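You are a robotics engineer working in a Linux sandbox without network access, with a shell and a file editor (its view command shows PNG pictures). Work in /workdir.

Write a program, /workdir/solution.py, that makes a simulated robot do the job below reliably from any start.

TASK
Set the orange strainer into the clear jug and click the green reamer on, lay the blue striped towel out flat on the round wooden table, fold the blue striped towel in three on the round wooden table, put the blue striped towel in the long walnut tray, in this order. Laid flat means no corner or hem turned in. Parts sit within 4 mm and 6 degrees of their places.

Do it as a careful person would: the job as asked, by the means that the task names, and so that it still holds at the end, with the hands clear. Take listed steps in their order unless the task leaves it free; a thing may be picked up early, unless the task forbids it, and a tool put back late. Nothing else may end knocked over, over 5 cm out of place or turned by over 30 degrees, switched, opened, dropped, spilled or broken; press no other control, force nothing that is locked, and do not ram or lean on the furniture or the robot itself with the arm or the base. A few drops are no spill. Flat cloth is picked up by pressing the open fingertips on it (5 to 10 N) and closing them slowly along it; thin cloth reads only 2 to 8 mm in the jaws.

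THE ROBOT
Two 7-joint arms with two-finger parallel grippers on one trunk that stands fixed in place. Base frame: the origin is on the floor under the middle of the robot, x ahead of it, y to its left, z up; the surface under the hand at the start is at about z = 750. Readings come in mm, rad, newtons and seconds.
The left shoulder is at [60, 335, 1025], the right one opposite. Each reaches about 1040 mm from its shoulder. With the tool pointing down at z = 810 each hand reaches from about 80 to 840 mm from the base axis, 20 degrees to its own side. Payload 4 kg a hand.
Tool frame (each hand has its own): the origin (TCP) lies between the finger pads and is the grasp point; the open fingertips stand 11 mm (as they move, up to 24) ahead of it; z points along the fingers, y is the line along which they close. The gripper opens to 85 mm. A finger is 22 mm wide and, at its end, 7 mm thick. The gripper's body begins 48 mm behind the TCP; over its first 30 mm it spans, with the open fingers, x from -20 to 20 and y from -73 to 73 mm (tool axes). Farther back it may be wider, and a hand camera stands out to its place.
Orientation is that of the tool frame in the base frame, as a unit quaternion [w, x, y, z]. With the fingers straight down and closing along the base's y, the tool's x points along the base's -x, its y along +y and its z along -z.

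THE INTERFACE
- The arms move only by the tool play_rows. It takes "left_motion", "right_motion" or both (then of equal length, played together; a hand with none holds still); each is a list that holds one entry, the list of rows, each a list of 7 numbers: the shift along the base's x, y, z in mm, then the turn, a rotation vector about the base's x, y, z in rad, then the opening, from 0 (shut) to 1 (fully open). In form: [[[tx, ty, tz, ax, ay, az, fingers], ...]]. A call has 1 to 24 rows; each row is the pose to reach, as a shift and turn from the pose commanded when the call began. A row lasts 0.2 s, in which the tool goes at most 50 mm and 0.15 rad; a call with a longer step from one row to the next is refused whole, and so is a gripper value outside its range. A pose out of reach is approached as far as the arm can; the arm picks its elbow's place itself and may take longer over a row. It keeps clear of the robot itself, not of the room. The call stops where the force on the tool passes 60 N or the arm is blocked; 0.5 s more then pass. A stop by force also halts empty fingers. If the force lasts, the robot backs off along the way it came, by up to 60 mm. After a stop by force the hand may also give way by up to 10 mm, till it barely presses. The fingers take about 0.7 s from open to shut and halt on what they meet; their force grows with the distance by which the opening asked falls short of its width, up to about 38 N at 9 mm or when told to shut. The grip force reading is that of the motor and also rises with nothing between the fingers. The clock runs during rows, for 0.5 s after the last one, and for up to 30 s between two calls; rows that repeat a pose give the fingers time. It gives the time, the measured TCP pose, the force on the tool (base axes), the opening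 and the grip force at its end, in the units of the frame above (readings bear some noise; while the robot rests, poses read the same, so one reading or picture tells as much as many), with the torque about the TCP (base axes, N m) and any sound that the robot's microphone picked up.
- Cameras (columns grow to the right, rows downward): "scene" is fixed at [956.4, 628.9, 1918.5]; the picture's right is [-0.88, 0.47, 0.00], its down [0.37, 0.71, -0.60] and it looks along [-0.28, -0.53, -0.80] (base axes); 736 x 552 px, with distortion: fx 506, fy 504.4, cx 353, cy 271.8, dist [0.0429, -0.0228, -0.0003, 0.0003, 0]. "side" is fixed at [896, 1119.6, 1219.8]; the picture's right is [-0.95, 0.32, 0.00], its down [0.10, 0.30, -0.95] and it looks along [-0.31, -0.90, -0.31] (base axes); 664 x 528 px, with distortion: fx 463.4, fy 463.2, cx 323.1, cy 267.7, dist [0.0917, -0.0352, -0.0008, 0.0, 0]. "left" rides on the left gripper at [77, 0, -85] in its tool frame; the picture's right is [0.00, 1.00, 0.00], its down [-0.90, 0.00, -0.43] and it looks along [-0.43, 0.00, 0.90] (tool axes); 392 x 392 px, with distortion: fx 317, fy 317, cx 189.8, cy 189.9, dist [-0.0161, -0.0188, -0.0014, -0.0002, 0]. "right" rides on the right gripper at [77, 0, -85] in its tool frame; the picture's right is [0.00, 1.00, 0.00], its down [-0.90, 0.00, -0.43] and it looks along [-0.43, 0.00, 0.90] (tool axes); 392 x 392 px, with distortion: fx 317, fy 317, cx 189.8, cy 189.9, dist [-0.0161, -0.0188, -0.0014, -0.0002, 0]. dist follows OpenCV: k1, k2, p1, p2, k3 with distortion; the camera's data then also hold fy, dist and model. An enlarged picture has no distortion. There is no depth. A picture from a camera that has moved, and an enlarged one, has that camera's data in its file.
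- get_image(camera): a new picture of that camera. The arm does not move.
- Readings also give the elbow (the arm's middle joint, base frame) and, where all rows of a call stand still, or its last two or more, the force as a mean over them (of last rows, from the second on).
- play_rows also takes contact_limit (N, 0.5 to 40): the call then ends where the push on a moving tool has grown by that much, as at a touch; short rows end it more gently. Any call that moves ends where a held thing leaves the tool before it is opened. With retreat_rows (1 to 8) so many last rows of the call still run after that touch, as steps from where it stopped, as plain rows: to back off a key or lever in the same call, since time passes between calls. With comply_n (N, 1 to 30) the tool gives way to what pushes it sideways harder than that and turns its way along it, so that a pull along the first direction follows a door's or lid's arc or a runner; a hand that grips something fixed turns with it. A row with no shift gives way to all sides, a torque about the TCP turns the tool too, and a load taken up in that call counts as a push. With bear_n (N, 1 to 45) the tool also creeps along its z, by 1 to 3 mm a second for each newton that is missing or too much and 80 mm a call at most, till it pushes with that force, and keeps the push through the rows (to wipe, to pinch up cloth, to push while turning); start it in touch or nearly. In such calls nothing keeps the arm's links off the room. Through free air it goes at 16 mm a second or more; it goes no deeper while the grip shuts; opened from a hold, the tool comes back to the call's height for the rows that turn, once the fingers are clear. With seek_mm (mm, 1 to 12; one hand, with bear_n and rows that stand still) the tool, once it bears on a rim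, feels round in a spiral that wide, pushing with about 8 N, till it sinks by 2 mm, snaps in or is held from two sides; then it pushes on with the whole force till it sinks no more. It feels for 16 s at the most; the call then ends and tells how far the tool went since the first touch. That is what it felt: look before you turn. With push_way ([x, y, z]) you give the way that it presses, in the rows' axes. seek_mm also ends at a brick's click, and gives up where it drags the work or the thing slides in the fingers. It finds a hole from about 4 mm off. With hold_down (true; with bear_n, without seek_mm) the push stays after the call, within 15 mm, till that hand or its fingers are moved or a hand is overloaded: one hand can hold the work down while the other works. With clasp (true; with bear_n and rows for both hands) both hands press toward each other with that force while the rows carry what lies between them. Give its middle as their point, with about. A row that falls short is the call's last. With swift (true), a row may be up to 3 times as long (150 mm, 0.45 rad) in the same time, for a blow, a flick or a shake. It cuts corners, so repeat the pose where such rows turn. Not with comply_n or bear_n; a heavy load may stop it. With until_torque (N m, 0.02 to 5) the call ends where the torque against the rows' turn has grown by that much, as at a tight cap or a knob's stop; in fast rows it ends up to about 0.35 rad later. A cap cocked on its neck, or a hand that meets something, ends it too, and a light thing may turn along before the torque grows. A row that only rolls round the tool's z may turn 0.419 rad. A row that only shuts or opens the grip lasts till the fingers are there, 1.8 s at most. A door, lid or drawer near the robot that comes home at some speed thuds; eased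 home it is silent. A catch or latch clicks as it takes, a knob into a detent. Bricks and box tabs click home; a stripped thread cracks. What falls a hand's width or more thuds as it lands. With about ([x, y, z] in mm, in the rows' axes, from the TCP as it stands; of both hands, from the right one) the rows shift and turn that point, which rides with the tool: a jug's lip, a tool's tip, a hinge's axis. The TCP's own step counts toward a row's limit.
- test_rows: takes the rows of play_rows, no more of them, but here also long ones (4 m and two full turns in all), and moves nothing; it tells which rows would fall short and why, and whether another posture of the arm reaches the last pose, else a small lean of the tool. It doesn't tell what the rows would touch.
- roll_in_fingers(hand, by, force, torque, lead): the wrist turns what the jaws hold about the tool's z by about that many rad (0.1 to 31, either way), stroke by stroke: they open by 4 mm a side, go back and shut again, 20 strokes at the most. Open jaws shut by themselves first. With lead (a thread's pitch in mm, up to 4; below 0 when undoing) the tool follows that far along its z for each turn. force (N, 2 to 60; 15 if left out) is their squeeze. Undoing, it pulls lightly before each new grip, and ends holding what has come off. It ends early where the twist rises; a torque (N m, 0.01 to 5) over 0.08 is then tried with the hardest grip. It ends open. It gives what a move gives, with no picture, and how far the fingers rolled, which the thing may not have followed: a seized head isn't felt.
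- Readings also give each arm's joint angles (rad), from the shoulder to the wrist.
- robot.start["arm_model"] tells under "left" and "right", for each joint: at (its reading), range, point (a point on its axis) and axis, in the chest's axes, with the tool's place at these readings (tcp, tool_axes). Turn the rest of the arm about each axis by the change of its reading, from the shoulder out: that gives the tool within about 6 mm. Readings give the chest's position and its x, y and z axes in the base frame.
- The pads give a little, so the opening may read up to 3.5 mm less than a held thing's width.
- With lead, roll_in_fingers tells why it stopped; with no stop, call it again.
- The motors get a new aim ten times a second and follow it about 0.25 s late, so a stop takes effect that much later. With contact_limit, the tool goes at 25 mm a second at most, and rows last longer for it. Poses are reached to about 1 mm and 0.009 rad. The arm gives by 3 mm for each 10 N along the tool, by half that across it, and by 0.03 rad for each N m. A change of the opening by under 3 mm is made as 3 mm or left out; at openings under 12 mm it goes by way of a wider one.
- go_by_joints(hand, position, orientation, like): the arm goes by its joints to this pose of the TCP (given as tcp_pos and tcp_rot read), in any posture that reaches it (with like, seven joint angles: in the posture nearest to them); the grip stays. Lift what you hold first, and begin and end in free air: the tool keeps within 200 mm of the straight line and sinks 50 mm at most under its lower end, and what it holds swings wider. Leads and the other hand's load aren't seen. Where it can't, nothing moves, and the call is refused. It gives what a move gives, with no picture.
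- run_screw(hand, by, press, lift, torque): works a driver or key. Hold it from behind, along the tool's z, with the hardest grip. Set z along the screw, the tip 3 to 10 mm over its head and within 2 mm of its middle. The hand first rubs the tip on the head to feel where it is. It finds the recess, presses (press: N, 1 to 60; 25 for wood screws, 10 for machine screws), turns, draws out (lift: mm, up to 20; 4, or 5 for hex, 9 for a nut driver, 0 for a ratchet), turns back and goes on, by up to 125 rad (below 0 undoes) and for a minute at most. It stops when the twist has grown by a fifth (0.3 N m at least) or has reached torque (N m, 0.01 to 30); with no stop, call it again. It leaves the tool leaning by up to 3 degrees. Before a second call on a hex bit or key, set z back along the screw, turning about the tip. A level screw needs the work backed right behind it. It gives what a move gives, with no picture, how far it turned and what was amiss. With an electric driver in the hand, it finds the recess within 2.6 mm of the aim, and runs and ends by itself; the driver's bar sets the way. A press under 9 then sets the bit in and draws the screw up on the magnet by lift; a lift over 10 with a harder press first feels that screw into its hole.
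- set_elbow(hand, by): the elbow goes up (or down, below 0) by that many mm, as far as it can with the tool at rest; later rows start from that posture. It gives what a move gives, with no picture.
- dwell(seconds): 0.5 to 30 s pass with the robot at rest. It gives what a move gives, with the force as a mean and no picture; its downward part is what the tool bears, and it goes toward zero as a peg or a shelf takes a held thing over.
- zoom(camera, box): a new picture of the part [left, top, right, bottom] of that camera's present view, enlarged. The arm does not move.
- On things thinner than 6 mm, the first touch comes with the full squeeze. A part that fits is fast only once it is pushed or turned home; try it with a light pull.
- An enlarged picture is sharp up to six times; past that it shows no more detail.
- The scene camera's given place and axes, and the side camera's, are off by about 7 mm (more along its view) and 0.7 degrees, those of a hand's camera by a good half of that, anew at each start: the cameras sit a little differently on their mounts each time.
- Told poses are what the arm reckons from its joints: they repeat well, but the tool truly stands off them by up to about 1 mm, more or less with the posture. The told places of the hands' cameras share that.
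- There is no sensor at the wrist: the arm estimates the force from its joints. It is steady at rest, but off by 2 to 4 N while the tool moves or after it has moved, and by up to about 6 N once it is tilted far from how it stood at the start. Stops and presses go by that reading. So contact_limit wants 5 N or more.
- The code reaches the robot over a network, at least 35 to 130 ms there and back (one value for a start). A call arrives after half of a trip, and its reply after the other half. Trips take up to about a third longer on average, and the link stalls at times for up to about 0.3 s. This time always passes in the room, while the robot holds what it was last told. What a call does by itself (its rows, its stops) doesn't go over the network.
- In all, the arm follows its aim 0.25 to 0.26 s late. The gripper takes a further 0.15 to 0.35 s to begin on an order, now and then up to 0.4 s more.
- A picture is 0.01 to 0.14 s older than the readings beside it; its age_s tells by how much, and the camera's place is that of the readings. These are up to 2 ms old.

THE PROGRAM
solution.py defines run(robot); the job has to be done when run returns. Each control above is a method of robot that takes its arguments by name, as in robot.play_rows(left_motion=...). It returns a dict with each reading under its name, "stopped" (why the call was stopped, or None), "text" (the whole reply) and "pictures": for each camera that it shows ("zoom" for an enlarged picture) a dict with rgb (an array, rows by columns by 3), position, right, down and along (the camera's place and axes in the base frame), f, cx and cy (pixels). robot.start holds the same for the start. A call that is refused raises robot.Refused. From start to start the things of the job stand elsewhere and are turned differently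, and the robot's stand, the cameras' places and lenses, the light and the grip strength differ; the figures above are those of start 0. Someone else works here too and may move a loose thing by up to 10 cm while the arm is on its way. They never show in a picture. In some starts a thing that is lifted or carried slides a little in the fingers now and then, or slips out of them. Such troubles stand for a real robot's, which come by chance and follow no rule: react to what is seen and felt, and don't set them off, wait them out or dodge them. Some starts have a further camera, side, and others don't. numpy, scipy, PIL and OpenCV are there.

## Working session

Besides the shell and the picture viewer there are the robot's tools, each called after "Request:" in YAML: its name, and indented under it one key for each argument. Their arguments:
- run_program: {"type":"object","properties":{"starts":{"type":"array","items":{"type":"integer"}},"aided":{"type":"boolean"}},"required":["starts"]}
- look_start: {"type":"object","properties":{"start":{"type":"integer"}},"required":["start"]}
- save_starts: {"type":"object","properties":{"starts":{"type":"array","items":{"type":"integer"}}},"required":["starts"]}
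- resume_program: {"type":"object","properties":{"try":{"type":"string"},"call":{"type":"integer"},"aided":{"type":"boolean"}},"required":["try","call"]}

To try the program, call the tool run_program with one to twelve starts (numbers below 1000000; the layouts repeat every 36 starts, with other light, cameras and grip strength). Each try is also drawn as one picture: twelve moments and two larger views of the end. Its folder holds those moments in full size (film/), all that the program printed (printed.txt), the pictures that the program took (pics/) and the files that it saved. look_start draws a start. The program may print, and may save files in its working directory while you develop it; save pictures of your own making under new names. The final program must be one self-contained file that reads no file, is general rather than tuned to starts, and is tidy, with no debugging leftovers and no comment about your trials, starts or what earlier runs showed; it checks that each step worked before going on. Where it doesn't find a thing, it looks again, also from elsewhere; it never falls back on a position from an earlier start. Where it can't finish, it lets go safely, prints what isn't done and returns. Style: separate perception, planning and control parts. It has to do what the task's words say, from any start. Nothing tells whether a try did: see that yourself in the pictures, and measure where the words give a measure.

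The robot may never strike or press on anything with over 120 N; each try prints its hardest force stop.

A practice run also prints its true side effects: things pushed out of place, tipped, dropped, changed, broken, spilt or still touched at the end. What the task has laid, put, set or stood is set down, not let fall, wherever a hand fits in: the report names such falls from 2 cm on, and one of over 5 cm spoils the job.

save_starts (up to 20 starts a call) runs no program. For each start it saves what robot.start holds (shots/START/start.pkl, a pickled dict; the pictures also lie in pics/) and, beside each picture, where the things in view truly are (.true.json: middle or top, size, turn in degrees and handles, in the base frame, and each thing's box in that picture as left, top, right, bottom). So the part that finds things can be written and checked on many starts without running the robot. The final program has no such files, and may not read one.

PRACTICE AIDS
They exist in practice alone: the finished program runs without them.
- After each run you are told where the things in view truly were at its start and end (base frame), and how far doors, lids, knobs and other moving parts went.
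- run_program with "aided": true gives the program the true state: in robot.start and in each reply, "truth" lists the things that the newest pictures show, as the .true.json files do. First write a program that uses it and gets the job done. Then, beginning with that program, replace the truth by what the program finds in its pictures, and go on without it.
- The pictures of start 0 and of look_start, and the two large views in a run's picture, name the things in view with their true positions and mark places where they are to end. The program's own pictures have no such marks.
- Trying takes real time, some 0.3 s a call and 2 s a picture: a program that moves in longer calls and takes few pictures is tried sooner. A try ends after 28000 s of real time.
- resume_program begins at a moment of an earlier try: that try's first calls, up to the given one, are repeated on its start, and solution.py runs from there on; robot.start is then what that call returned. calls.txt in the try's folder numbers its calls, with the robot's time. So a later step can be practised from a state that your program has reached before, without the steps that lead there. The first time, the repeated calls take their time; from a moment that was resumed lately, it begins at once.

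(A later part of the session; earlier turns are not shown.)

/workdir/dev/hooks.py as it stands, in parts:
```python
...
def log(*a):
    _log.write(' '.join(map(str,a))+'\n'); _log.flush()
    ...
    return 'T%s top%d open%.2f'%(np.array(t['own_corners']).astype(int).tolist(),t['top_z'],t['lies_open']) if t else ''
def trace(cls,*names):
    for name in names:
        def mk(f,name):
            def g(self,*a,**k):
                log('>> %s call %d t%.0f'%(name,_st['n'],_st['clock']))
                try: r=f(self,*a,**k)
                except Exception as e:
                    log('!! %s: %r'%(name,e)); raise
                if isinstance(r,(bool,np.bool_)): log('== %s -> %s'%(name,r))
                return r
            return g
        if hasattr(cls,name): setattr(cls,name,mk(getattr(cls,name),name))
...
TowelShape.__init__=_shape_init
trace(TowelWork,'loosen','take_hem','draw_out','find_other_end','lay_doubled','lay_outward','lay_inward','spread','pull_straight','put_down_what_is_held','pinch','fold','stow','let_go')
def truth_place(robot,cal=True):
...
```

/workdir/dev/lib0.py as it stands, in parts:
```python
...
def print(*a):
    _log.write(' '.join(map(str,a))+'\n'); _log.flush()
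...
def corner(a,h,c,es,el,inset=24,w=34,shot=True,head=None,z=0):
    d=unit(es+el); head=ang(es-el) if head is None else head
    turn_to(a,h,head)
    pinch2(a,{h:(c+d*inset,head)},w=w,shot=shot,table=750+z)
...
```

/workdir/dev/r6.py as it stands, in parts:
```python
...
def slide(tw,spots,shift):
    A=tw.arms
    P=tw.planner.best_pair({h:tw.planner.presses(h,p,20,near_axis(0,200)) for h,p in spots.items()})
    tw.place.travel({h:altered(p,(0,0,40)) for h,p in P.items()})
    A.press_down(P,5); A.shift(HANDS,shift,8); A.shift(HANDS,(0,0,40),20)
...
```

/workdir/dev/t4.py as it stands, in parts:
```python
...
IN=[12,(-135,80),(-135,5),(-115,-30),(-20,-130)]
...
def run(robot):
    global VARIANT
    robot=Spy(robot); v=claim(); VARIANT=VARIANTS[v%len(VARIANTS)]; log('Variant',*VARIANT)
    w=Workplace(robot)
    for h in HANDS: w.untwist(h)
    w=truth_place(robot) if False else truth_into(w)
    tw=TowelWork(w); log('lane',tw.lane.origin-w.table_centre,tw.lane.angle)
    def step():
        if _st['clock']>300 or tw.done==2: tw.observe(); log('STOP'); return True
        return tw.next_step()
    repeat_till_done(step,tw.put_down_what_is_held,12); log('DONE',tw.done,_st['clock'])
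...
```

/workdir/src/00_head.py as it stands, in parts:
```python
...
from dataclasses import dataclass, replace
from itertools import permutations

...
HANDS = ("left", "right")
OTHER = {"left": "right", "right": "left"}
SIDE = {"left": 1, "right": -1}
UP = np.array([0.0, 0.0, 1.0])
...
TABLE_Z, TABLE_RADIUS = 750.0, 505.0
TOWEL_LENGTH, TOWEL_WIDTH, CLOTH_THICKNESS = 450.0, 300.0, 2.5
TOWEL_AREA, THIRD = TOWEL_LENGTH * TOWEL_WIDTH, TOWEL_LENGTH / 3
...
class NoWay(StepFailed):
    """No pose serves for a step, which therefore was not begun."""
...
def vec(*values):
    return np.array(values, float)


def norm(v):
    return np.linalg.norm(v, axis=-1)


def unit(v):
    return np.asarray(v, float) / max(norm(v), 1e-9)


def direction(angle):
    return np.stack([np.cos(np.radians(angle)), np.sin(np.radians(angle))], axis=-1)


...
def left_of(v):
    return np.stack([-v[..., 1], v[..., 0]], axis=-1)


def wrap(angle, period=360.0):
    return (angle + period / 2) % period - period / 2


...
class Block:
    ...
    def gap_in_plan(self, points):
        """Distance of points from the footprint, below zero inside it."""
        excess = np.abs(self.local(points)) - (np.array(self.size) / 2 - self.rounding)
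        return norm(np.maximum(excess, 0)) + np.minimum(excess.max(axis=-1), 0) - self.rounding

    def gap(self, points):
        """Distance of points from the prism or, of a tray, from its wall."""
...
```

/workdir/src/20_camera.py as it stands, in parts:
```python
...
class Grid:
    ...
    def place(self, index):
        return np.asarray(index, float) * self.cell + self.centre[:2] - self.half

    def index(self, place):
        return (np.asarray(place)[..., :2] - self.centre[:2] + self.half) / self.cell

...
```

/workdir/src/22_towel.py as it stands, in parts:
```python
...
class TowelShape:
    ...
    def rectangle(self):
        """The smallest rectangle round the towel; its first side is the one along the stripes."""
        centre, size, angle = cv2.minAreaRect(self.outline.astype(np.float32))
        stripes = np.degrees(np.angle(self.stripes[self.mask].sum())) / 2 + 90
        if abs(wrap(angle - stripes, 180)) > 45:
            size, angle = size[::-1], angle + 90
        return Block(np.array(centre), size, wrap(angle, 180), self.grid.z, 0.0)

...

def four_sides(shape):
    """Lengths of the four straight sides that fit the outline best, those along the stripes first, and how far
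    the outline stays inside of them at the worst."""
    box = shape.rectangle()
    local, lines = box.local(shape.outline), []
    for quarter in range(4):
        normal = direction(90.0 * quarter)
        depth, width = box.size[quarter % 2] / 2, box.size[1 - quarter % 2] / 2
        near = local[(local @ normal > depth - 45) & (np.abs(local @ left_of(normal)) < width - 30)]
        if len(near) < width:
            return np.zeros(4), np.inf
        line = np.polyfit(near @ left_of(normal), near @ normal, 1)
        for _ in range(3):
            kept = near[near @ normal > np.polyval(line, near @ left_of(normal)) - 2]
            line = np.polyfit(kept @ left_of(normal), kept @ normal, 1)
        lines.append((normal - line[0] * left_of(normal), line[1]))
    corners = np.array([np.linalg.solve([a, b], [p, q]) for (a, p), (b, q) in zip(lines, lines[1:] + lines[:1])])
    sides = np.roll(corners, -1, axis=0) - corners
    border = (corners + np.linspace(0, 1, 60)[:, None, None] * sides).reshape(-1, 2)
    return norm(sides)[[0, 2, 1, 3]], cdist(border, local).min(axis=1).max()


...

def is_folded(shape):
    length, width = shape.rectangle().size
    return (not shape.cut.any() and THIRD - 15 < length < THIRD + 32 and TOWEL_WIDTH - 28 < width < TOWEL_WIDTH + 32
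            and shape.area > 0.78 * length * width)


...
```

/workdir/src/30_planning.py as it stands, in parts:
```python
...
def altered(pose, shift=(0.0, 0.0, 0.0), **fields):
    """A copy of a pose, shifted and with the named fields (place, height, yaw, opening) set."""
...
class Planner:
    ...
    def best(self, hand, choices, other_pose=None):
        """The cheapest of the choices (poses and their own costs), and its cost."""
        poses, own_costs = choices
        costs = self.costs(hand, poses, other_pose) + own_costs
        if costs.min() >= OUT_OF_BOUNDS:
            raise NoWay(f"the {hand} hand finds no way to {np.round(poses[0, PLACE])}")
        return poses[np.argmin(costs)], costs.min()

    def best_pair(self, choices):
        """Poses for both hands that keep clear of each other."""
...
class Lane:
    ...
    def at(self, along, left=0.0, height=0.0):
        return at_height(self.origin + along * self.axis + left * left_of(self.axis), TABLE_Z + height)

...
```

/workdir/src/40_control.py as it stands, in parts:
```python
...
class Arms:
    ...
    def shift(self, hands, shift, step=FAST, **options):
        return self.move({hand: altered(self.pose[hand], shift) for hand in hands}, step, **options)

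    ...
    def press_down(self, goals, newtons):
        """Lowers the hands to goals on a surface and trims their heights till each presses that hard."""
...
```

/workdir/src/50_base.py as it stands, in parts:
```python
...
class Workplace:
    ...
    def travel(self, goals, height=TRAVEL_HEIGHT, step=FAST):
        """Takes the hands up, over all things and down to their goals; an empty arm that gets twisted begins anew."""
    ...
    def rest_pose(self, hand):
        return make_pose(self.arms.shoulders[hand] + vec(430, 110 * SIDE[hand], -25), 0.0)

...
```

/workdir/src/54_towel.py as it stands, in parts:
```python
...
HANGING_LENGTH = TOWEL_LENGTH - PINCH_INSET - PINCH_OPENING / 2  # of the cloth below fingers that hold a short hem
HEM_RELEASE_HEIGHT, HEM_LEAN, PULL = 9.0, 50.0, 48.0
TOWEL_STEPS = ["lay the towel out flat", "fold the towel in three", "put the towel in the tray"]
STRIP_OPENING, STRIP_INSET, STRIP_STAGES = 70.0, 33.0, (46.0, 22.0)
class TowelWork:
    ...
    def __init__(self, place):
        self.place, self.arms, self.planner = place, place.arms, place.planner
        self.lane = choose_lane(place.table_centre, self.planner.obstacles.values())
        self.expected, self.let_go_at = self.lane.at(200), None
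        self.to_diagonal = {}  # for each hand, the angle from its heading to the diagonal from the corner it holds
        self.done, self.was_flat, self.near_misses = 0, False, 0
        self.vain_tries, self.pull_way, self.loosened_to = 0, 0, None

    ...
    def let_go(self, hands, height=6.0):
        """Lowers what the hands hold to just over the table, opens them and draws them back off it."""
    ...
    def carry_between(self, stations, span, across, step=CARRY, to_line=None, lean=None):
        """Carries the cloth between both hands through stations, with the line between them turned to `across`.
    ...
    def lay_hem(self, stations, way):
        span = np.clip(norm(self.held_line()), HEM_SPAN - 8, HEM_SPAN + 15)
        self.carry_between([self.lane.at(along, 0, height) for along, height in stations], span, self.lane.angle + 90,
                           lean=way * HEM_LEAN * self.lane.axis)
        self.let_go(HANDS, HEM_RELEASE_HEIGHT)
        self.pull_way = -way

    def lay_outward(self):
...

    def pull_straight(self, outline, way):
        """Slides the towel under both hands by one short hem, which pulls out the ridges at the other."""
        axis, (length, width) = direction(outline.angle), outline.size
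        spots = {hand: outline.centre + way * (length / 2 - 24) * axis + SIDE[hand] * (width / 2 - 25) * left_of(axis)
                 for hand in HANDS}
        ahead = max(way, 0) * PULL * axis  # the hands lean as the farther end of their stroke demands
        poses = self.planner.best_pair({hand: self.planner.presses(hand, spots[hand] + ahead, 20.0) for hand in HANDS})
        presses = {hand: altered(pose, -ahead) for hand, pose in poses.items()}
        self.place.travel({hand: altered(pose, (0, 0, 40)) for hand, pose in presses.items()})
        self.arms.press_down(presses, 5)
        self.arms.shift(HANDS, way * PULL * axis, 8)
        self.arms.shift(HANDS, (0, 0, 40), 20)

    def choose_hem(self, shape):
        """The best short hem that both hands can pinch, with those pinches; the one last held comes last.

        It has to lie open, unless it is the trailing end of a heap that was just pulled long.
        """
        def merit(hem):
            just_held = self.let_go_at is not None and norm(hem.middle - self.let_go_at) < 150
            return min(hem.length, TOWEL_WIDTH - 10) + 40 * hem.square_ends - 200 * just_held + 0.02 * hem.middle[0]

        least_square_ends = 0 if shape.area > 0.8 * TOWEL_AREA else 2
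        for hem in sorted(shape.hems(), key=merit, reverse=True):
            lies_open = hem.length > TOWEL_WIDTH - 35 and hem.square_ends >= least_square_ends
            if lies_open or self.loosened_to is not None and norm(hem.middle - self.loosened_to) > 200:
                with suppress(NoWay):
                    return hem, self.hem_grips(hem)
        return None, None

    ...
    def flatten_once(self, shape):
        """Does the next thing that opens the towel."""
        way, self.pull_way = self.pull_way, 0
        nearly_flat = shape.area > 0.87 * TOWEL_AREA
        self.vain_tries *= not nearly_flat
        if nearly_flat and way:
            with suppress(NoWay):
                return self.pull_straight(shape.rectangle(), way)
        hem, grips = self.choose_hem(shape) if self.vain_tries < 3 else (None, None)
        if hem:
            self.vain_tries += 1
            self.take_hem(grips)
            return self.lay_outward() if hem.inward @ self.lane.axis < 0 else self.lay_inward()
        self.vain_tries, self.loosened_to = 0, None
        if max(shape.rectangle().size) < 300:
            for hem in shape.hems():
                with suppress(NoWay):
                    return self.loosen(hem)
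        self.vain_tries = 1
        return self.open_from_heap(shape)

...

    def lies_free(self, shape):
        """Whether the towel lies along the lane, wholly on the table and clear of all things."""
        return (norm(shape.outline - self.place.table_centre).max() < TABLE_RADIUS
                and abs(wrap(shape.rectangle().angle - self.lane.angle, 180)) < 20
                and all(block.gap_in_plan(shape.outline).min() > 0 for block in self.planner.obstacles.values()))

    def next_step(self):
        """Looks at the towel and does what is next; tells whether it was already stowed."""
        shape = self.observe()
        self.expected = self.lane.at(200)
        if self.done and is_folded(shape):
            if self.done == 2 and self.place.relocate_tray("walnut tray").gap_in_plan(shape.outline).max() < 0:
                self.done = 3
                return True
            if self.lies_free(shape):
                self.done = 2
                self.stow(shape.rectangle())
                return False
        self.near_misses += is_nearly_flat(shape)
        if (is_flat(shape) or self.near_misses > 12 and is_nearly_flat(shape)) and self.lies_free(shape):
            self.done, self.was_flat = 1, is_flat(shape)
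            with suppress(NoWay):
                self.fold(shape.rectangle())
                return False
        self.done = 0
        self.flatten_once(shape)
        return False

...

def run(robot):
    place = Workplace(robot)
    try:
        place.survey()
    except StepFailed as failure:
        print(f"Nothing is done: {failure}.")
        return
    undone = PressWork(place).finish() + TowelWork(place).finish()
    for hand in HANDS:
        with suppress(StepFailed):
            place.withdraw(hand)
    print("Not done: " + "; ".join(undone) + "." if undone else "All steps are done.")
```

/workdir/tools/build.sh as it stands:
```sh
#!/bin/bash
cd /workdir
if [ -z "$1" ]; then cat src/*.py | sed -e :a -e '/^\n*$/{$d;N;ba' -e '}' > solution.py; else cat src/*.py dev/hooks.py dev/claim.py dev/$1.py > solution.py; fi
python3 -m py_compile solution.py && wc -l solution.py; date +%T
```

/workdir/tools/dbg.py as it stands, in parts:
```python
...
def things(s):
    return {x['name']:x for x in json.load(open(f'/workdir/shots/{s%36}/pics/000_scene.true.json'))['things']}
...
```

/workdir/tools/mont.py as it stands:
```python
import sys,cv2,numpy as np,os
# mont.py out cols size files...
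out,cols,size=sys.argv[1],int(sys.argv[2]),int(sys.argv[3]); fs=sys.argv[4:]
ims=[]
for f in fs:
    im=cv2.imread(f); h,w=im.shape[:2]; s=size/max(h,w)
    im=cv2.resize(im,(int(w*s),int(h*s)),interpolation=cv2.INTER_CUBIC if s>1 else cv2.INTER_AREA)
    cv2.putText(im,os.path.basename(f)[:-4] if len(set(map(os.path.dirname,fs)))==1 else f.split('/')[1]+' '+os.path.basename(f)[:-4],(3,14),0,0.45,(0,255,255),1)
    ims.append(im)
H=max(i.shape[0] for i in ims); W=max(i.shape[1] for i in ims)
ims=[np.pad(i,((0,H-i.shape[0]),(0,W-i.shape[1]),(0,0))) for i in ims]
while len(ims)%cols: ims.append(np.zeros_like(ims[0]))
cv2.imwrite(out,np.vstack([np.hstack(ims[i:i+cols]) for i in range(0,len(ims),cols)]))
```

View /workdir/view/m.jpg

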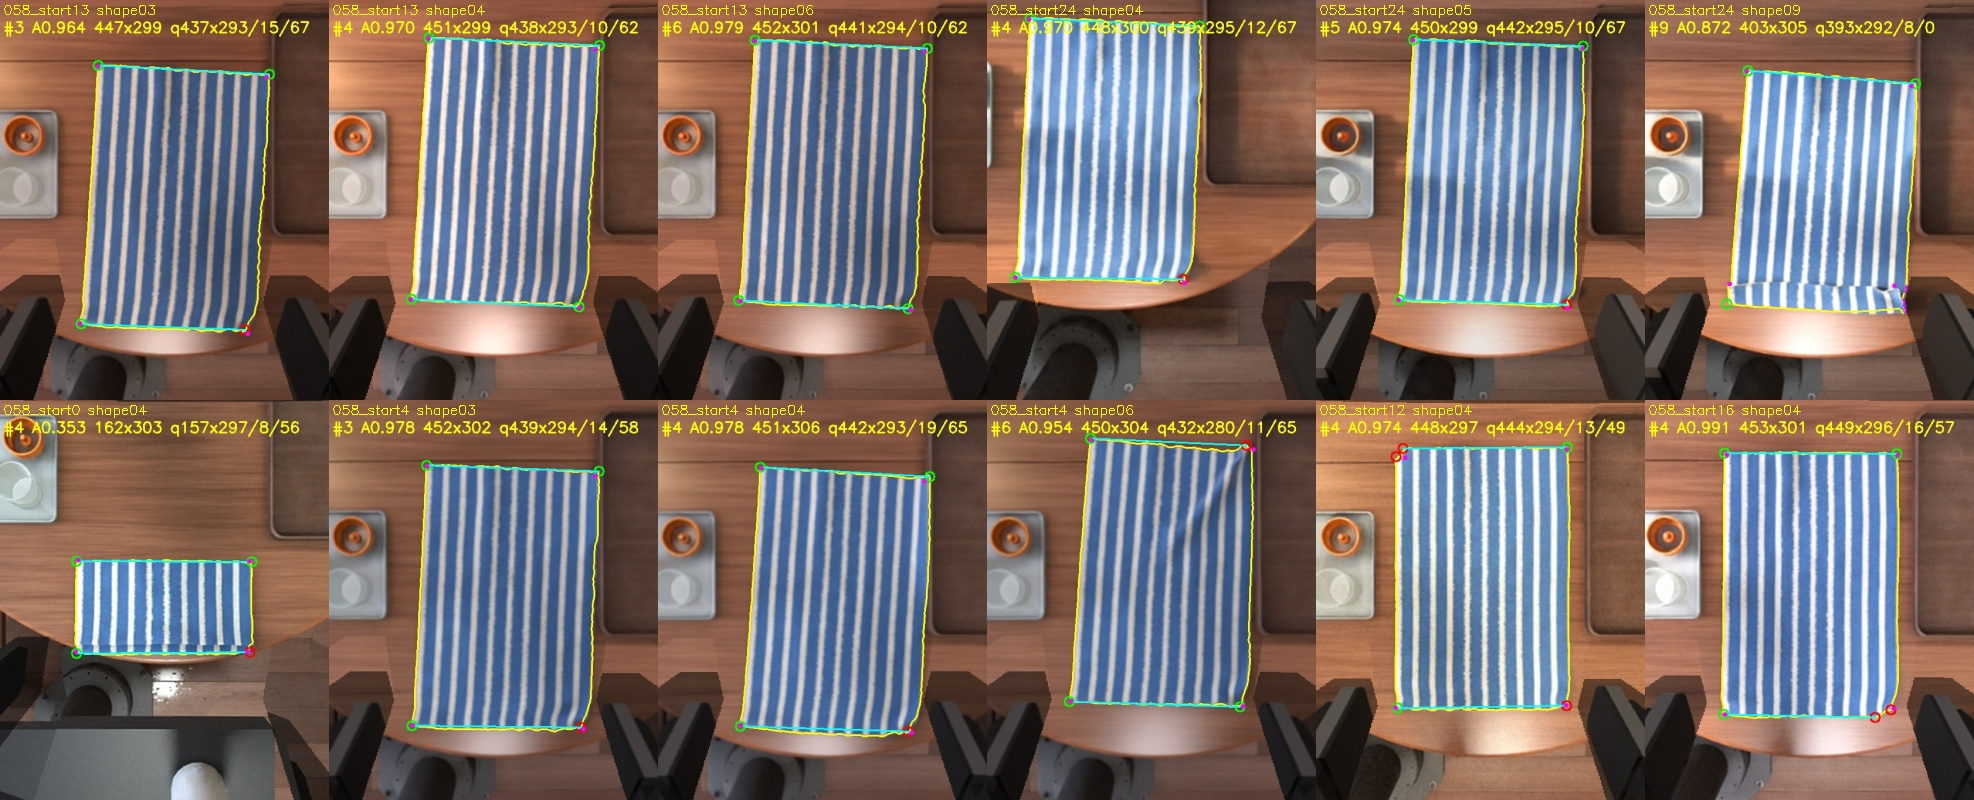

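```bash
cd /workdir && grep -a -A26 '## shape 4 ' runs/058_start13/log.txt | cut -c1-250; echo; grep -a -A26 '## shape 3 ' runs/058_start0/log.txt | cut -c1-330
```

```text
## shape 4 A0.970 451x299 q438x293/10/62 h[296, 294] cut 0 [([466, -366], 1, 1), ([910, -401], -1, 1), ([924, -110], 1, 1), ([479, -81], -1, 1)] T[[479, -80, 751], [465, -368, 751], [904, -395, 762], [922, -110, 751]] top762 open0.98
>> take_hem call 61 t165
>> pinch call 61 t165
     62  173.0 n24 | l [ 498.2 -103.1  802.7] F[0.1 0.9 1.8] w46.4 g0 s-0 J45,55 | r [ 485.7 -351.4  800.9] F[ 0.3 -0.3  2.2] w46.4 g0 s10 J10,36
     63  175.7 n9 | l [ 498.6 -102.9  772.7] F[-1.   0.6  0.2] w46.4 g0 s-0 J45,57 | r [ 487.2 -351.5  773.3] F[1.7 1.3 5.6] w44.8 g2 s9 J8,39 stopped in row 9 (right hand): CONTACT
     64  177.0 n1 | l [ 498.8 -103.1  772.4] F[-1.7  1.5  6.3] w46.7 g1 s0 J45,57 | r [ 488.3 -350.8  773.4] F[ 0.9 -2.   5.3] w45.9 g2 s9 J8,39
     65  177.8 n1 | l [ 498.9 -103.1  772.3] F[-2.2  1.   7.5] w46.7 g1 s0 J45,57 | r [ 488.7 -350.8  773. ] F[-0.6 -1.3 10.5] w46.4 g2 s9 J8,39
     66  179.9 n1 | l [ 500.9 -105.   775.5] F[ 0.5 -0.7 10.6] w9.7 g4 s-0 J45,57 | r [ 491.8 -350.6  776. ] F[ 3.2 -0.3 13.1] w11.1 g2 s9 J8,39
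     67  180.7 n1 | l [ 500.  -104.6  775.5] F[ 1.3 -1.2  5.5] w9.2 g1 s0 J45,57 | r [ 488.  -350.4  775.9] F[ 0.7 -0.2  7.2] w10.8 g1 s9 J8,39
     68  186.3 n1 | l [ 498.3 -104.5  775.5] F[-0.1 -0.8  6.3] w2.7 g13 s0 J45,57 | r [ 488.  -349.8  776.1] F[0.8 0.1 6.6] w2.7 g13 s9 J8,39
     69  187.7 n3 | l [ 498.6 -102.8  795.2] F[-1.   1.3 -0.7] w2.7 g12 s0 J45,55 | r [ 486.5 -351.1  798.3] F[-1.3 -0.3  1.3] w2.4 g12 s10 J9,37
>> lay_inward call 69 t188
     70  193.8 n17 | l [ 812.8  -86.6 1153.2] F[-1.9 -0.7  0.9] w2.7 g13 s0 J29,46 | r [ 813.1 -347.1 1157.2] F[-0.7  0.4  1.8] w2.4 g13 s16 J6,40
     71  198.0 n17 | l [682.5 -90.2 967.8] F[-1.4 -0.4  0.3] w2.7 g13 s-2 J35,54 | r [ 687.8 -346.   969.7] F[ 0.9 -0.9 -0.8] w2.4 g12 s16 J6,49
     72  201.9 n16 | l [481.8 -90.3 807. ] F[-2.2  1.  -1.5] w2.4 g12 s11 J29,73 | r [ 482.7 -346.5  805.4] F[ 2.2 -2.1  0.2] w2.4 g12 s16 J7,62
>> let_go call 72 t202
     73  203.2 n3 | l [481.  -90.3 782.7] F[ 0.4  0.5 -1.4] w2.4 g13 s10 J29,75 | r [ 482.6 -346.5  779.7] F[ 0.8 -1.7 -0.3] w2.4 g12 s16 J7,65
     74  204.8 n5 | l [481.7 -90.5 796. ] F[ 0.6  0.2 -2.3] w62.1 g0 s11 J29,74 | r [ 482.9 -346.4  795.3] F[ 3.  -3.1 -0.7] w62.4 g0 s16 J7,63
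     75  206.2 n3 | l [501.2 -84.7 849.3] F[-0.3 -1.2 -2.4] w62.1 g0 s12 J29,74 | r [ 505.1 -346.4  847.3] F[ 1.5 -3.  -0.2] w62.4 g0 s16 J6,61
     76  210.9 n14 | l [486.5 154.1 980.5] F[-0.3  0.1  0. ] w72.9 g0 s-5 J31,24 | r [ 550.9 -289.3 1060.6] F[ 0.4 -1.8  1.8] w73.7 g0 s6 J13,26
     77  214.8 n13 | l [ 486.7  445.3 1023.6] F[ 0.5 -0.2  0.5] w84.0 g0 s-13 J8,21 | r [ 614.1 -220.8 1199.5] F[ 1.1 -1.1  1.2] w83.7 g0 s1 J17,17
     79  217.7 n6 | r [ 431.6 -220.1 1173.1] F[-0.2  0.2  1.8] w83.7 g0 s5 J23,-15
## shape 5 A0.970 450x300 q439x293/20/45 h[294, 243] cut 0 [([437, -374], 1, 0), ([858, -394], -1, 1), ([873, -103], 1, 1), ([431, -75], -1, 1), ([419, -318], 1, 0)] T[[431, -78, 751], [422, -367, 751], [854, -395, 751], [871, -104, 751]] top769 open
>> pull_straight call 80 t218
     81  225.2 n20 | l [ 834.2 -116.2  816.2] F[-4.  -0.1  0.9] w20.0 g0 s-15 J39,69 | r [ 826.4 -361.2  816.7] F[-0.3 -0.5  1.1] w20.5 g0 s35 J27,69
     82  228.0 n11 | l [ 834.2 -117.   774.9] F[-2.6 -0.3  4.9] w20.0 g0 s-14 J39,73 | r [ 826.9 -360.9  777.4] F[ 1.1 -1.1  6.1] w20.5 g0 s37 J27,73
     83  230.1 n6 | l [ 881.8 -119.1  774.8] F[-3.2  0.   5.5] w20.0 g0 s-18 J36,80 | r [ 873.7 -363.1  777.5] F[-2.2 -2.2  5.2] w20.5 g0 s36 J21,79

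## shape 3 A0.961 445x298 q442x291/9/71 h[298, 292] cut 0 [([322, -420], 1, 1), ([754, -419], -1, 1), ([753, -130], 1, 1), ([319, -128], -1, 1)] T[[325, -123, 751], [324, -415, 751], [755, -420, 751], [757, -129, 751]] top765 open0.98
>> fold call 51 t129
>> pinch call 51 t129
     52  136.2 n24 | l [ 607.7 -144.2  802.8] F[-0.6 -1.8 -1.1] w46.4 g0 s-12 J42,68 | r [ 606.3 -404.5  801.9] F[-1.4 -0.6 -0.7] w45.1 g0 s9 J0,47
     53  138.6 n9 | l [ 608.5 -143.9  773.9] F[-0.7 -0.8  5.6] w46.7 g1 s-11 J42,70 | r [ 605.8 -404.4  772.5] F[-2.1  0.1  7.5] w45.1 g1 s9 J0,50
     54  140.9 n1 | l [ 607.4 -145.5  776.5] F[-2.6 -0.2  8.8] w13.1 g1 s-11 J42,70 | r [ 606.4 -404.3  775.1] F[-1.8 -0.2  8.6] w11.2 g2 s9 J-0,50
     55  141.7 n1 | l [ 607.2 -145.3  776.6] F[-1.2 -1.5  5.1] w13.1 g0 s-11 J42,70 | r [ 606.3 -404.3  775.2] F[ 0.1 -0.5  3.8] w11.2 g1 s10 J-0,50
     56  147.2 n1 | l [ 607.9 -144.7  776.4] F[-3.1 -1.7  5.3] w3.2 g5 s-11 J42,70 | r [ 606.7 -404.   775.2] F[0.7 0.  3.6] w2.9 g9 s9 J-0,50
     57  148.4 n3 | l [ 607.9 -143.5  797.4] F[-1.5 -1.1 -0.8] w2.9 g4 s-10 J42,68 | r [ 605.5 -404.   796.8] F[-0.7 -0.9 -1.9] w2.9 g9 s9 J0,48
     58  154.0 n22 | l [ 330.2 -141.6  800.8] F[-1.3 -0.8 -0.5] w2.9 g4 s-10 J68,45 | r [ 328.3 -402.1  802. ] F[ 0.5  0.1 -1.6] w2.9 g9 s4 J-5,24
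>> let_go call 58 t154
     59  155.0 n2 | l [ 330.5 -142.2  787.2] F[-0.6 -0.8  1.1] w2.9 g4 s-9 J67,46 | r [ 328.5 -401.8  786.6] F[0.5 0.9 0.7] w2.9 g9 s4 J-7,27
     60  157.4 n5 | l [ 330.5 -142.1  786.7] F[-0.4 -1.4 -0.1] w62.1 g0 s-11 J68,46 | r [ 328.3 -401.7  786.7] F[0.6 1.  0.6] w62.7 g0 s4 J-7,27
     61  158.5 n3 | l [ 330.8 -139.   847.1] F[-2.4 -1.7 -0.4] w62.1 g0 s-10 J69,40 | r [ 328.7 -401.4  847.1] F[ 0.4 -0.1 -2. ] w62.7 g0 s5 J-0,17
     62  164.6 n24 | l [ 489.4  445.  1023.4] F[ 0.  -1.6 -0.2] w82.9 g0 s-25 J21,25 | r [ 350.8 -273.5 1200.2] F[ 0.8 -0.5 -1. ] w84.8 g0 s0 J21,-20
     64  166.8 n7 | r [ 277.8 -256.8 1198.9] F[ 0.1 -1.8 -2. ] w84.8 g0 s28 J11,-25
## shape 4 A0.353 162x303 q157x297/8/56 h[298, 297] cut 0 [([295, -419], 1, 0), ([448, -422], -1, 1), ([449, -123], 1, 1), ([293, -123], -1, 1)] T[[296, -122, 751], [296, -415, 751], [450, -418, 751], [452, -126, 752]] top767 open0.36
>> take_hem call 65 t167
>> pinch call 65 t167
     66  172.4 n13 | l [459.4 150.1 983.4] F[-1.2 -1.2  0.8] w64.8 g0 s-18 J53,23 | r [ 358.5 -330.4 1072.5] F[-0.9 -0.4 -1.2] w67.5 g0 s-1 J14,-2
     67  175.7 n13 | l [ 429.1 -143.3  801.9] F[-0.8 -0.6 -1.8] w46.1 g0 s-17 J63,52 | r [ 428.6 -400.9  801.3] F[ 0.2 -0.1  0.6] w46.1 g0 s5 J-3,32
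     68  178.1 n9 | l [ 429.5 -144.2  774.3] F[-2.8  0.6  8.2] w46.4 g2 s-17 J63,54 | r [ 428.7 -401.3  773.6] F[-1.4  0.  11.4] w46.7 g2 s4 J-5,35
     69  180.8 n1 | l [ 429.4 -146.4  777.3] F[-2.8 -3.7 10.7] w14.1 g6 s-16 J63,54 | r [ 428.5 -398.9  776.8] F[-4.   3.6 17.5] w15.2 g12 s5 J-4,35
     70  181.6 n1 | l [ 429.5 -146.1  777.4] F[-1.5 -4.8  7. ] w13.6 g6 s-16 J63,54 | r [ 428.9 -399.7  777.4] F[-0.2  2.7  4.5] w13.6 g5 s5 J-4,35
     71  187.1 n1 | l [ 430.  -146.9  778. ] F[-2.1 -4.5  5.4] w6.7 g34 s-16 J63,54 | r [ 429.4 -399.4  777.4] F[-0.1  2.7  5.5] w8.3 g19 s5 J-5,35
     72  188.3 n3 | l [ 428.6 -144.4  798.5] F[-1.1 -3.6 -2.2] w6.4 g32 s-16 J63,52 | r [ 428.9 -399.3  799.7] F[-0.1  3.3 -3. ] w8.3 g18 s5 J-4,32
>> lay_outward call 72 t188
```

```bash
cd /workdir && cat > tools/skew.py <<'E'
import sys,glob,re,ast,numpy as np
for b in sys.argv[1:]:
  for d in sorted(glob.glob('/workdir/runs/%s_*'%b),key=lambda d:int(d.split('start')[1])):
    last=None; out=[]; hand=None
    for l in open(d+'/log.txt',errors='ignore'):
        if l.startswith('>> lay_'): last=l.split()[1][4:]; first=True
        m=re.findall(r'\| [lr] \[\s*([-\d.]+)\s+([-\d.]+)\s+([-\d.]+)',l)
        if l.startswith('>> let_go') and prev: hand=np.mean(np.array(prev,float),axis=0)
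        prev=m if len(m)==2 else None if not l.startswith('>>') else prev if 'prev' in dir() else None
        if l.startswith('## shape') and last and ' T[' in l:
            T=np.array(ast.literal_eval(l.split(' T')[1].split(' top')[0]),float); T=T[np.argsort(T[:,0])]
            if float(l.split()[3][1:])>0.85: out.append('%s near%+.0f far%+.0f'%(last[:3],T[:2,1].mean()-hand[1],T[2:,1].mean()-hand[1]))
            last=None
    print(d.split('/')[-1],hand if hand is None else hand[:2].round(),' | '.join(out))
E
python3 tools/skew.py 052 058; python3 tools/corners.py 058 12 16; ls -t view | head -3
```

```text
052_start0 [ 368. -272.] inw near-5 far-2
052_start1 [ 369. -149.] inw near+12 far-27 | out near+26 far-5
052_start3 [ 403. -329.] inw near-10 far-34
052_start4 [ 471. -219.] inw near+5 far-31 | out near+41 far+4 | inw near-6 far-22
052_start7 [ 365. -210.] inw near-4 far-15 | out near+11 far+4
052_start12 [ 423. -368.] inw near-8 far-19 | inw near+1 far-5 | inw near+3 far-5
052_start24 [ 432. -172.] inw near+0 far-27
052_start29 [ 367. -199.] inw near+7 far-28 | out near+25 far-5
058_start0 [ 781. -272.] inw near+2 far-3
058_start1 [ 365. -142.] inw near-5 far-33 | out near+33 far+3
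058_start3 [ 419. -326.] inw near+2 far-21
058_start4 [ 879. -219.] inw near-9 far-32 | inw near-9 far-37 | inw near-11 far-38 | out near+16 far-8
058_start5 [ 416. -327.] inw near-4 far-32
058_start7 [ 384. -200.] inw near-9 far-11 | out near+20 far-4
058_start12 [ 830. -368.] inw near-7 far-14 | out near+22 far-7 | inw near-4 far-20 | out near+35 far-6
058_start13 [ 480. -219.] inw near-1 far-32 | inw near-4 far-31 | inw near-7 far-32
058_start16 [ 831. -367.] inw near-2 far-9 | out near+34 far-10 | inw near+14 far-28 | out near+22 far+1
058_start24 [ 482. -169.] inw near-5 far-30 | inw near-6 far-31 | inw near-6 far-35
058_start29 [ 334. -226.] inw near-4 far-23
058_start35 [ 382. -375.] inw near-11 far+15
m.png
m.jpg
e.jpg
```

View /workdir/view/m.png

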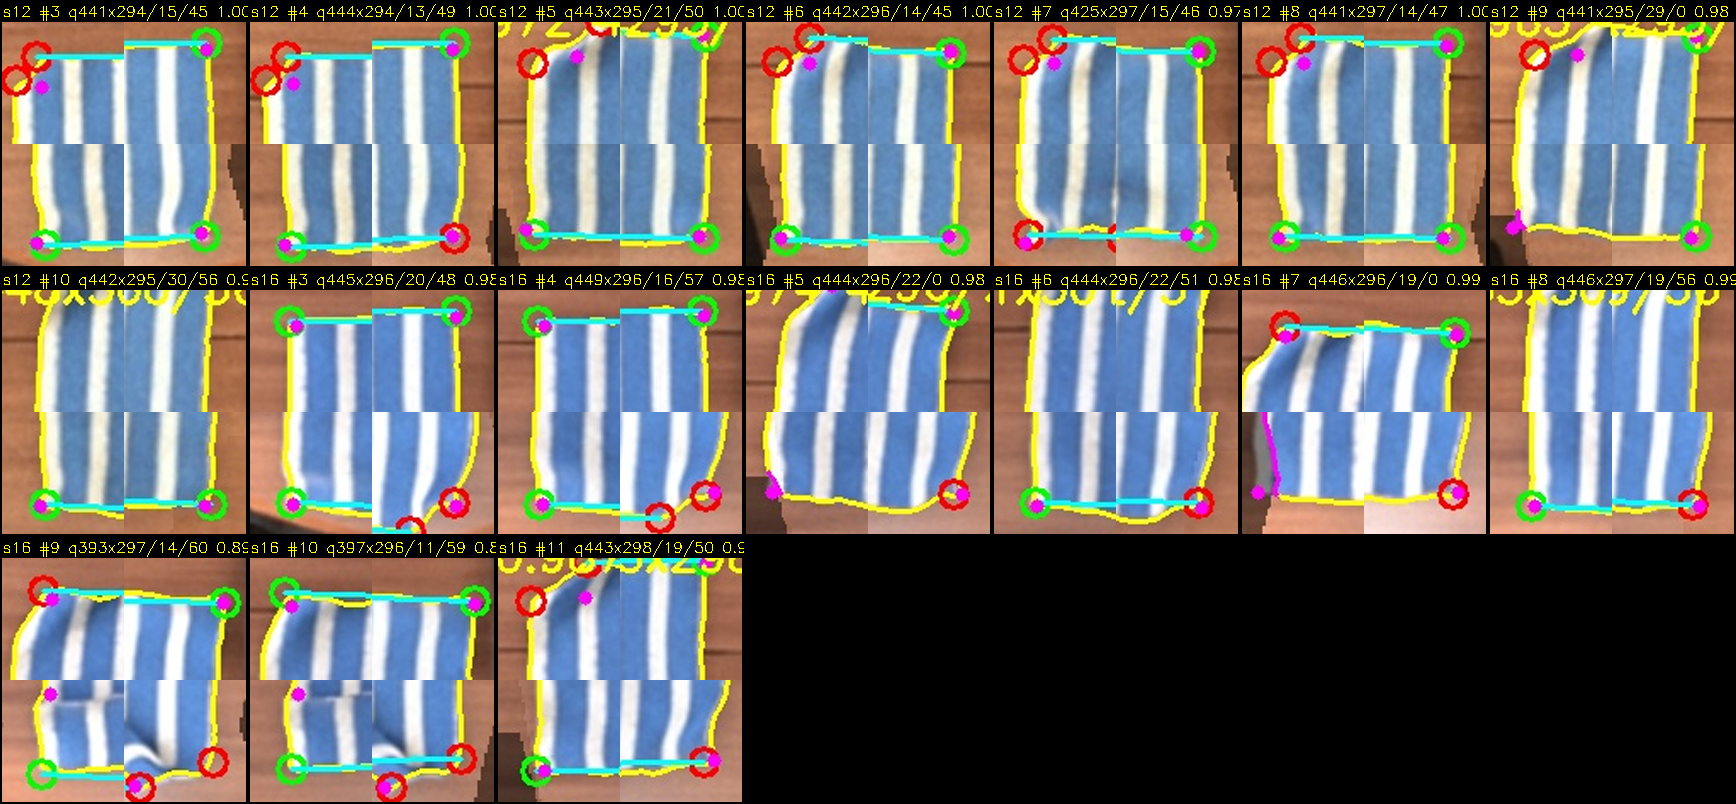

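```bash
cd /workdir && python3 tools/mont.py view/m.jpg 6 300 runs/058_start{35,1,29,3,5,7}/hang.jpg runs/058_start{35,1,29,3,5,7}/land.jpg runs/05[3-6]_*/hang.jpg runs/05[3-6]_*/land.jpg; grep -a -H Variant runs/05[3-6]_*/log.txt | cut -c1-150
```

```text
runs/053_start0/log.txt:Variant (0, 70, 32, (46, 22), [8, (-255, 80), (-255, 5), (-225, -15), (-140, -55), (-20, -140)], 0, 14)
runs/054_start0/log.txt:Variant (0, 54, 28, (24,), [8, (-255, 80), (-255, 5), (-225, -15), (-140, -55), (-20, -140)], 45, 10)
runs/055_start0/log.txt:Variant (90, 60, 25, (36, 18), [8, (-255, 80), (-255, 5), (-225, -15), (-140, -55), (-20, -140)], 0, 14)
runs/056_start0/log.txt:Variant (0, 46, 20, (18,), [12, (-135, 80), (-135, 5), (-115, -30), (-20, -130)], 45, 10)
```

View /workdir/view/m.jpg

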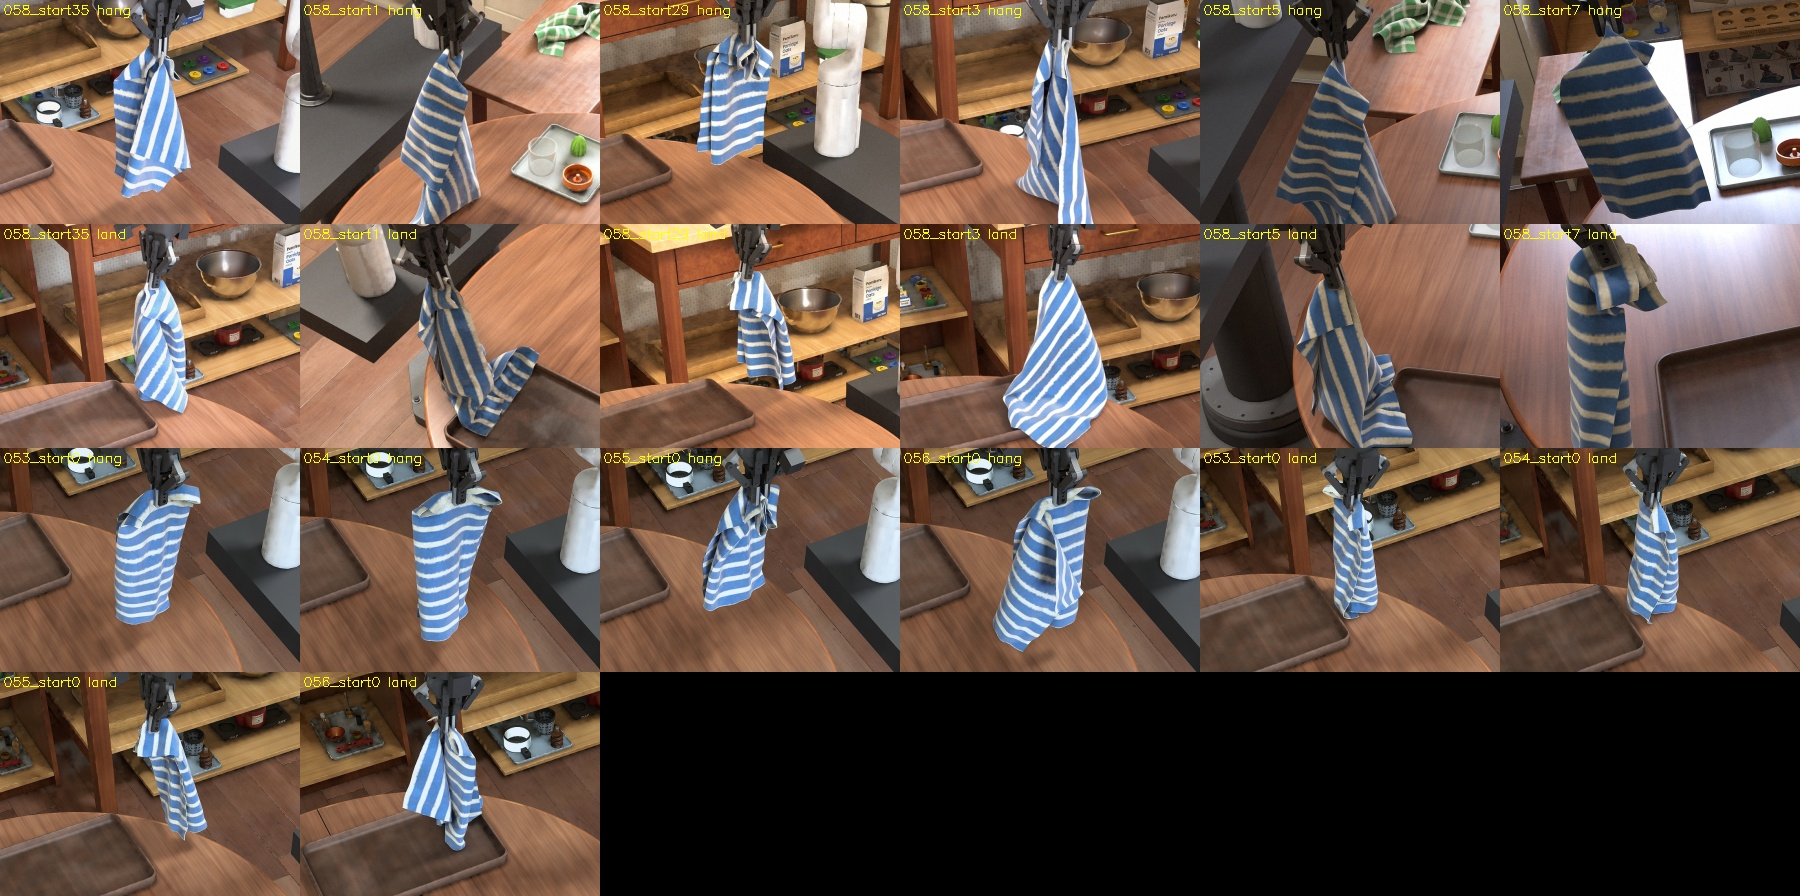

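```bash
cd /workdir && python3 - <<'E'
def sub(f,a,b):
    s=open(f).read(); assert s.count(a)==1,(f,a,s.count(a)); open(f,'w').write(s.replace(a,b))
p='src/22_towel.py'
s=open(p).read(); i=s.index('def four_sides('); j=s.index('def is_folded(')
s=s[:i]+'''def ideal_corners(shape):
    """Where the four straight sides meet that fit the outline best, anticlockwise; None if there are no such sides."""
    box = shape.rectangle()
    local, lines = box.local(shape.outline), []
    for quarter in range(4):
        normal = direction(90.0 * quarter)
        depth, width = box.size[quarter % 2] / 2, box.size[1 - quarter % 2] / 2
        near = local[(local @ normal > depth - 45) & (np.abs(local @ left_of(normal)) < width - 30)]
        if len(near) < width:
            return None
        line = np.polyfit(near @ left_of(normal), near @ normal, 1)
        for _ in range(3):
            kept = near[near @ normal > np.polyval(line, near @ left_of(normal)) - 2]
            line = np.polyfit(kept @ left_of(normal), kept @ normal, 1)
        lines.append((normal - line[0] * left_of(normal), line[1]))
    corners = np.array([np.linalg.solve([a, b], [p, q]) for (a, p), (b, q) in zip(lines, lines[1:] + lines[:1])])
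    return box.centre + corners @ vec(direction(box.angle), direction(box.angle + 90))


def is_nearly_flat(shape, most_gap=24.0):
    """Whether the outline's sides have their full lengths, and it nowhere stays inside of them by more than a gap."""
    corners = ideal_corners(shape)
    if corners is None or shape.cut.any():
        return False
    sides = np.roll(corners, -1, axis=0) - corners
    border = (corners + np.linspace(0, 1, 60)[:, None, None] * sides).reshape(-1, 2)
    return (cdist(border, shape.outline).min(axis=1).max() < most_gap
            and all(norm(sides) > vec(TOWEL_LENGTH, TOWEL_WIDTH, TOWEL_LENGTH, TOWEL_WIDTH) - 15))


def is_flat(shape):
    """Whether the outline is the whole rectangle; a corner that is turned in shows as a blunt one."""
    return is_nearly_flat(shape, 14.5) and sum(corner.turning > 54 for corner in shape.corners) >= 4


'''+s[j:]
open(p,'w').write(s)
t='src/54_towel.py'
sub(t,'HEM_RELEASE_HEIGHT, HEM_LEAN, PULL = 9.0, 50.0, 48.0\n','HEM_RELEASE_HEIGHT, HEM_LEAN = 9.0, 50.0\nLAYING_SKEW = 2.5  # by which the hanging towel turns clockwise as it is laid\n')
sub(t,'''        self.carry_between([self.lane.at(along, 0, height) for along, height in stations], span, self.lane.angle + 90,
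                           lean=way * HEM_LEAN * self.lane.axis)
        self.let_go(HANDS, HEM_RELEASE_HEIGHT)
        self.pull_way = -way
''','''        slope, end = np.tan(np.radians(LAYING_SKEW)), stations[-1][0]
        self.carry_between([self.lane.at(along, slope * (along - end), height) for along, height in stations], span,
                           self.lane.angle + 90 + LAYING_SKEW, lean=way * HEM_LEAN * self.lane.axis)
        self.let_go(HANDS, HEM_RELEASE_HEIGHT)
        self.touch_ups = [partial(self.pull_straight, way=-way), self.stroke_corner_out, self.stroke_corner_out]
''')
s=open(t).read(); i=s.index('    def pull_straight('); j=s.index('    def choose_hem(')
s=s[:i]+'''    def slide(self, spots, stroke):
        """Presses on the cloth at a spot for each hand, and slides it along by a stroke."""
        ahead = stroke * (stroke @ self.lane.axis > 0)  # the hands lean as the farther end of the stroke demands
        choices = {hand: self.planner.presses(hand, spot + ahead, 20.0) for hand, spot in spots.items()}
        poses = self.planner.best_pair(choices) if len(spots) == 2 else {
            hand: self.planner.best(hand, choices[hand], self.place.rest_pose(OTHER[hand]))[0] for hand in spots}
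        presses = {hand: altered(pose, -ahead) for hand, pose in poses.items()}
        self.place.travel({hand: altered(presses[hand], 40 * UP) if hand in spots else self.place.rest_pose(hand)
                           for hand in HANDS})
        self.arms.press_down(presses, 5)
        self.arms.shift(spots, stroke, 8)
        self.arms.shift(spots, 40 * UP, 20)

    def pull_straight(self, shape, way):
        """Slides the towel under both hands by one short hem, which pulls out the ridges at the other."""
        outline = shape.rectangle()
        axis, (length, width) = direction(outline.angle), outline.size
        hem = outline.centre + way * (length / 2 - 24) * axis
        for inset, pull in ((25, 48), (50, 48), (50, 30)):
            with suppress(NoWay):
                return self.slide({hand: hem + SIDE[hand] * (width / 2 - inset) * left_of(axis) for hand in HANDS},
                                  way * pull * axis)
        raise NoWay("the hands do not reach the hem")

    def stroke_corner_out(self, shape):
        """Slides the corner that falls most short of its place out to that place."""
        if not is_nearly_flat(shape, 35.0):
            raise NoWay("more is amiss than a corner")
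        corners = ideal_corners(shape)
        gaps = cdist(corners, shape.outline)
        worst = np.argmax(gaps.min(axis=1))
        ideal, actual = corners[worst], shape.outline[np.argmin(gaps[worst])]
        inward = unit(unit(corners[worst - 1] - ideal) + unit(corners[worst - 3] - ideal))
        hand = "left" if (ideal - shape.centre) @ left_of(self.lane.axis) > 0 else "right"
        self.slide({hand: actual + 12 * inward}, ideal - actual - 2 * inward)

'''+s[j:]
s=s.replace('''        way, self.pull_way = self.pull_way, 0
        nearly_flat = shape.area > 0.87 * TOWEL_AREA
        self.vain_tries *= not nearly_flat
        if nearly_flat and way:
            with suppress(NoWay):
                return self.pull_straight(shape.rectangle(), way)
''','''        if shape.area > 0.87 * TOWEL_AREA:
            self.vain_tries = 0
            while self.touch_ups:
                with suppress(NoWay):
                    return self.touch_ups.pop(0)(shape)
        self.touch_ups = []
''').replace('self.vain_tries, self.pull_way, self.loosened_to = 0, 0, None','self.vain_tries, self.touch_ups, self.loosened_to = 0, [], None')
s=s.replace('''    def lies_free(self, shape):
        """Whether the towel lies along the lane, wholly on the table and clear of all things."""
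        return (norm(shape.outline - self.place.table_centre).max() < TABLE_RADIUS
                and abs(wrap(shape.rectangle().angle - self.lane.angle, 180)) < 20
                and all(block.gap_in_plan(shape.outline).min() > 0 for block in self.planner.obstacles.values()))''','''    def lies_free(self, shape, slack):
        """Whether the towel lies along the lane, on the table and clear of all things, but for a slack."""
        return (norm(shape.outline - self.place.table_centre).max() < TABLE_RADIUS + slack
                and abs(wrap(shape.rectangle().angle - self.lane.angle, 180)) < 20
                and all(block.gap_in_plan(shape.outline).min() > -slack for block in self.planner.obstacles.values()))''')
s=s.replace('if self.lies_free(shape):','if self.lies_free(shape, 20):').replace('and self.lies_free(shape):','and self.lies_free(shape, 2):')
open(t,'w').write(s)
sub('src/00_head.py','from itertools','from functools import partial\nfrom itertools')
h='dev/hooks.py'
sub(h,'def trace(cls','''def four_sides(S):
    c=ideal_corners(S)
    if c is None: return np.zeros(4),np.inf
    sides=np.roll(c,-1,axis=0)-c; b=(c+np.linspace(0,1,60)[:,None,None]*sides).reshape(-1,2)
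    return norm(sides)[[0,2,1,3]],cdist(b,S.outline).min(axis=1).max()
def trace(cls''')
sub(h,"'pull_straight',","'pull_straight','stroke_corner_out',")
d='dev/t4.py'
s=open(d).read(); i=s.index('IN=['); j=s.index('def run(')
s=s[:i]+'''IN=[12,(-175,80),(-175,25),(-150,2),(-95,-35),(-10,-125)]
RUN=[12,(-235,80),(-235,10),(-205,-12),(-135,-55),(-20,-140)]
VARIANTS=[('r70',0,70,33,(46,22),RUN,50,10),('r85',0,85,40,(56,26),RUN,50,10),('i70',0,70,33,(46,22),IN,50,10),('i85',0,85,40,(56,26),IN,50,10)]
'''+s[j:]
s=s.replace("log('Variant',*VARIANT)","log('Variant',VARIANT[0])")
open(d,'w').write(s)
E
grep -n "pull_way\|PULL" src/*.py; rm -rf dev/claims; tools/build.sh t4
```

```text
2031 solution.py
23:51:22
```

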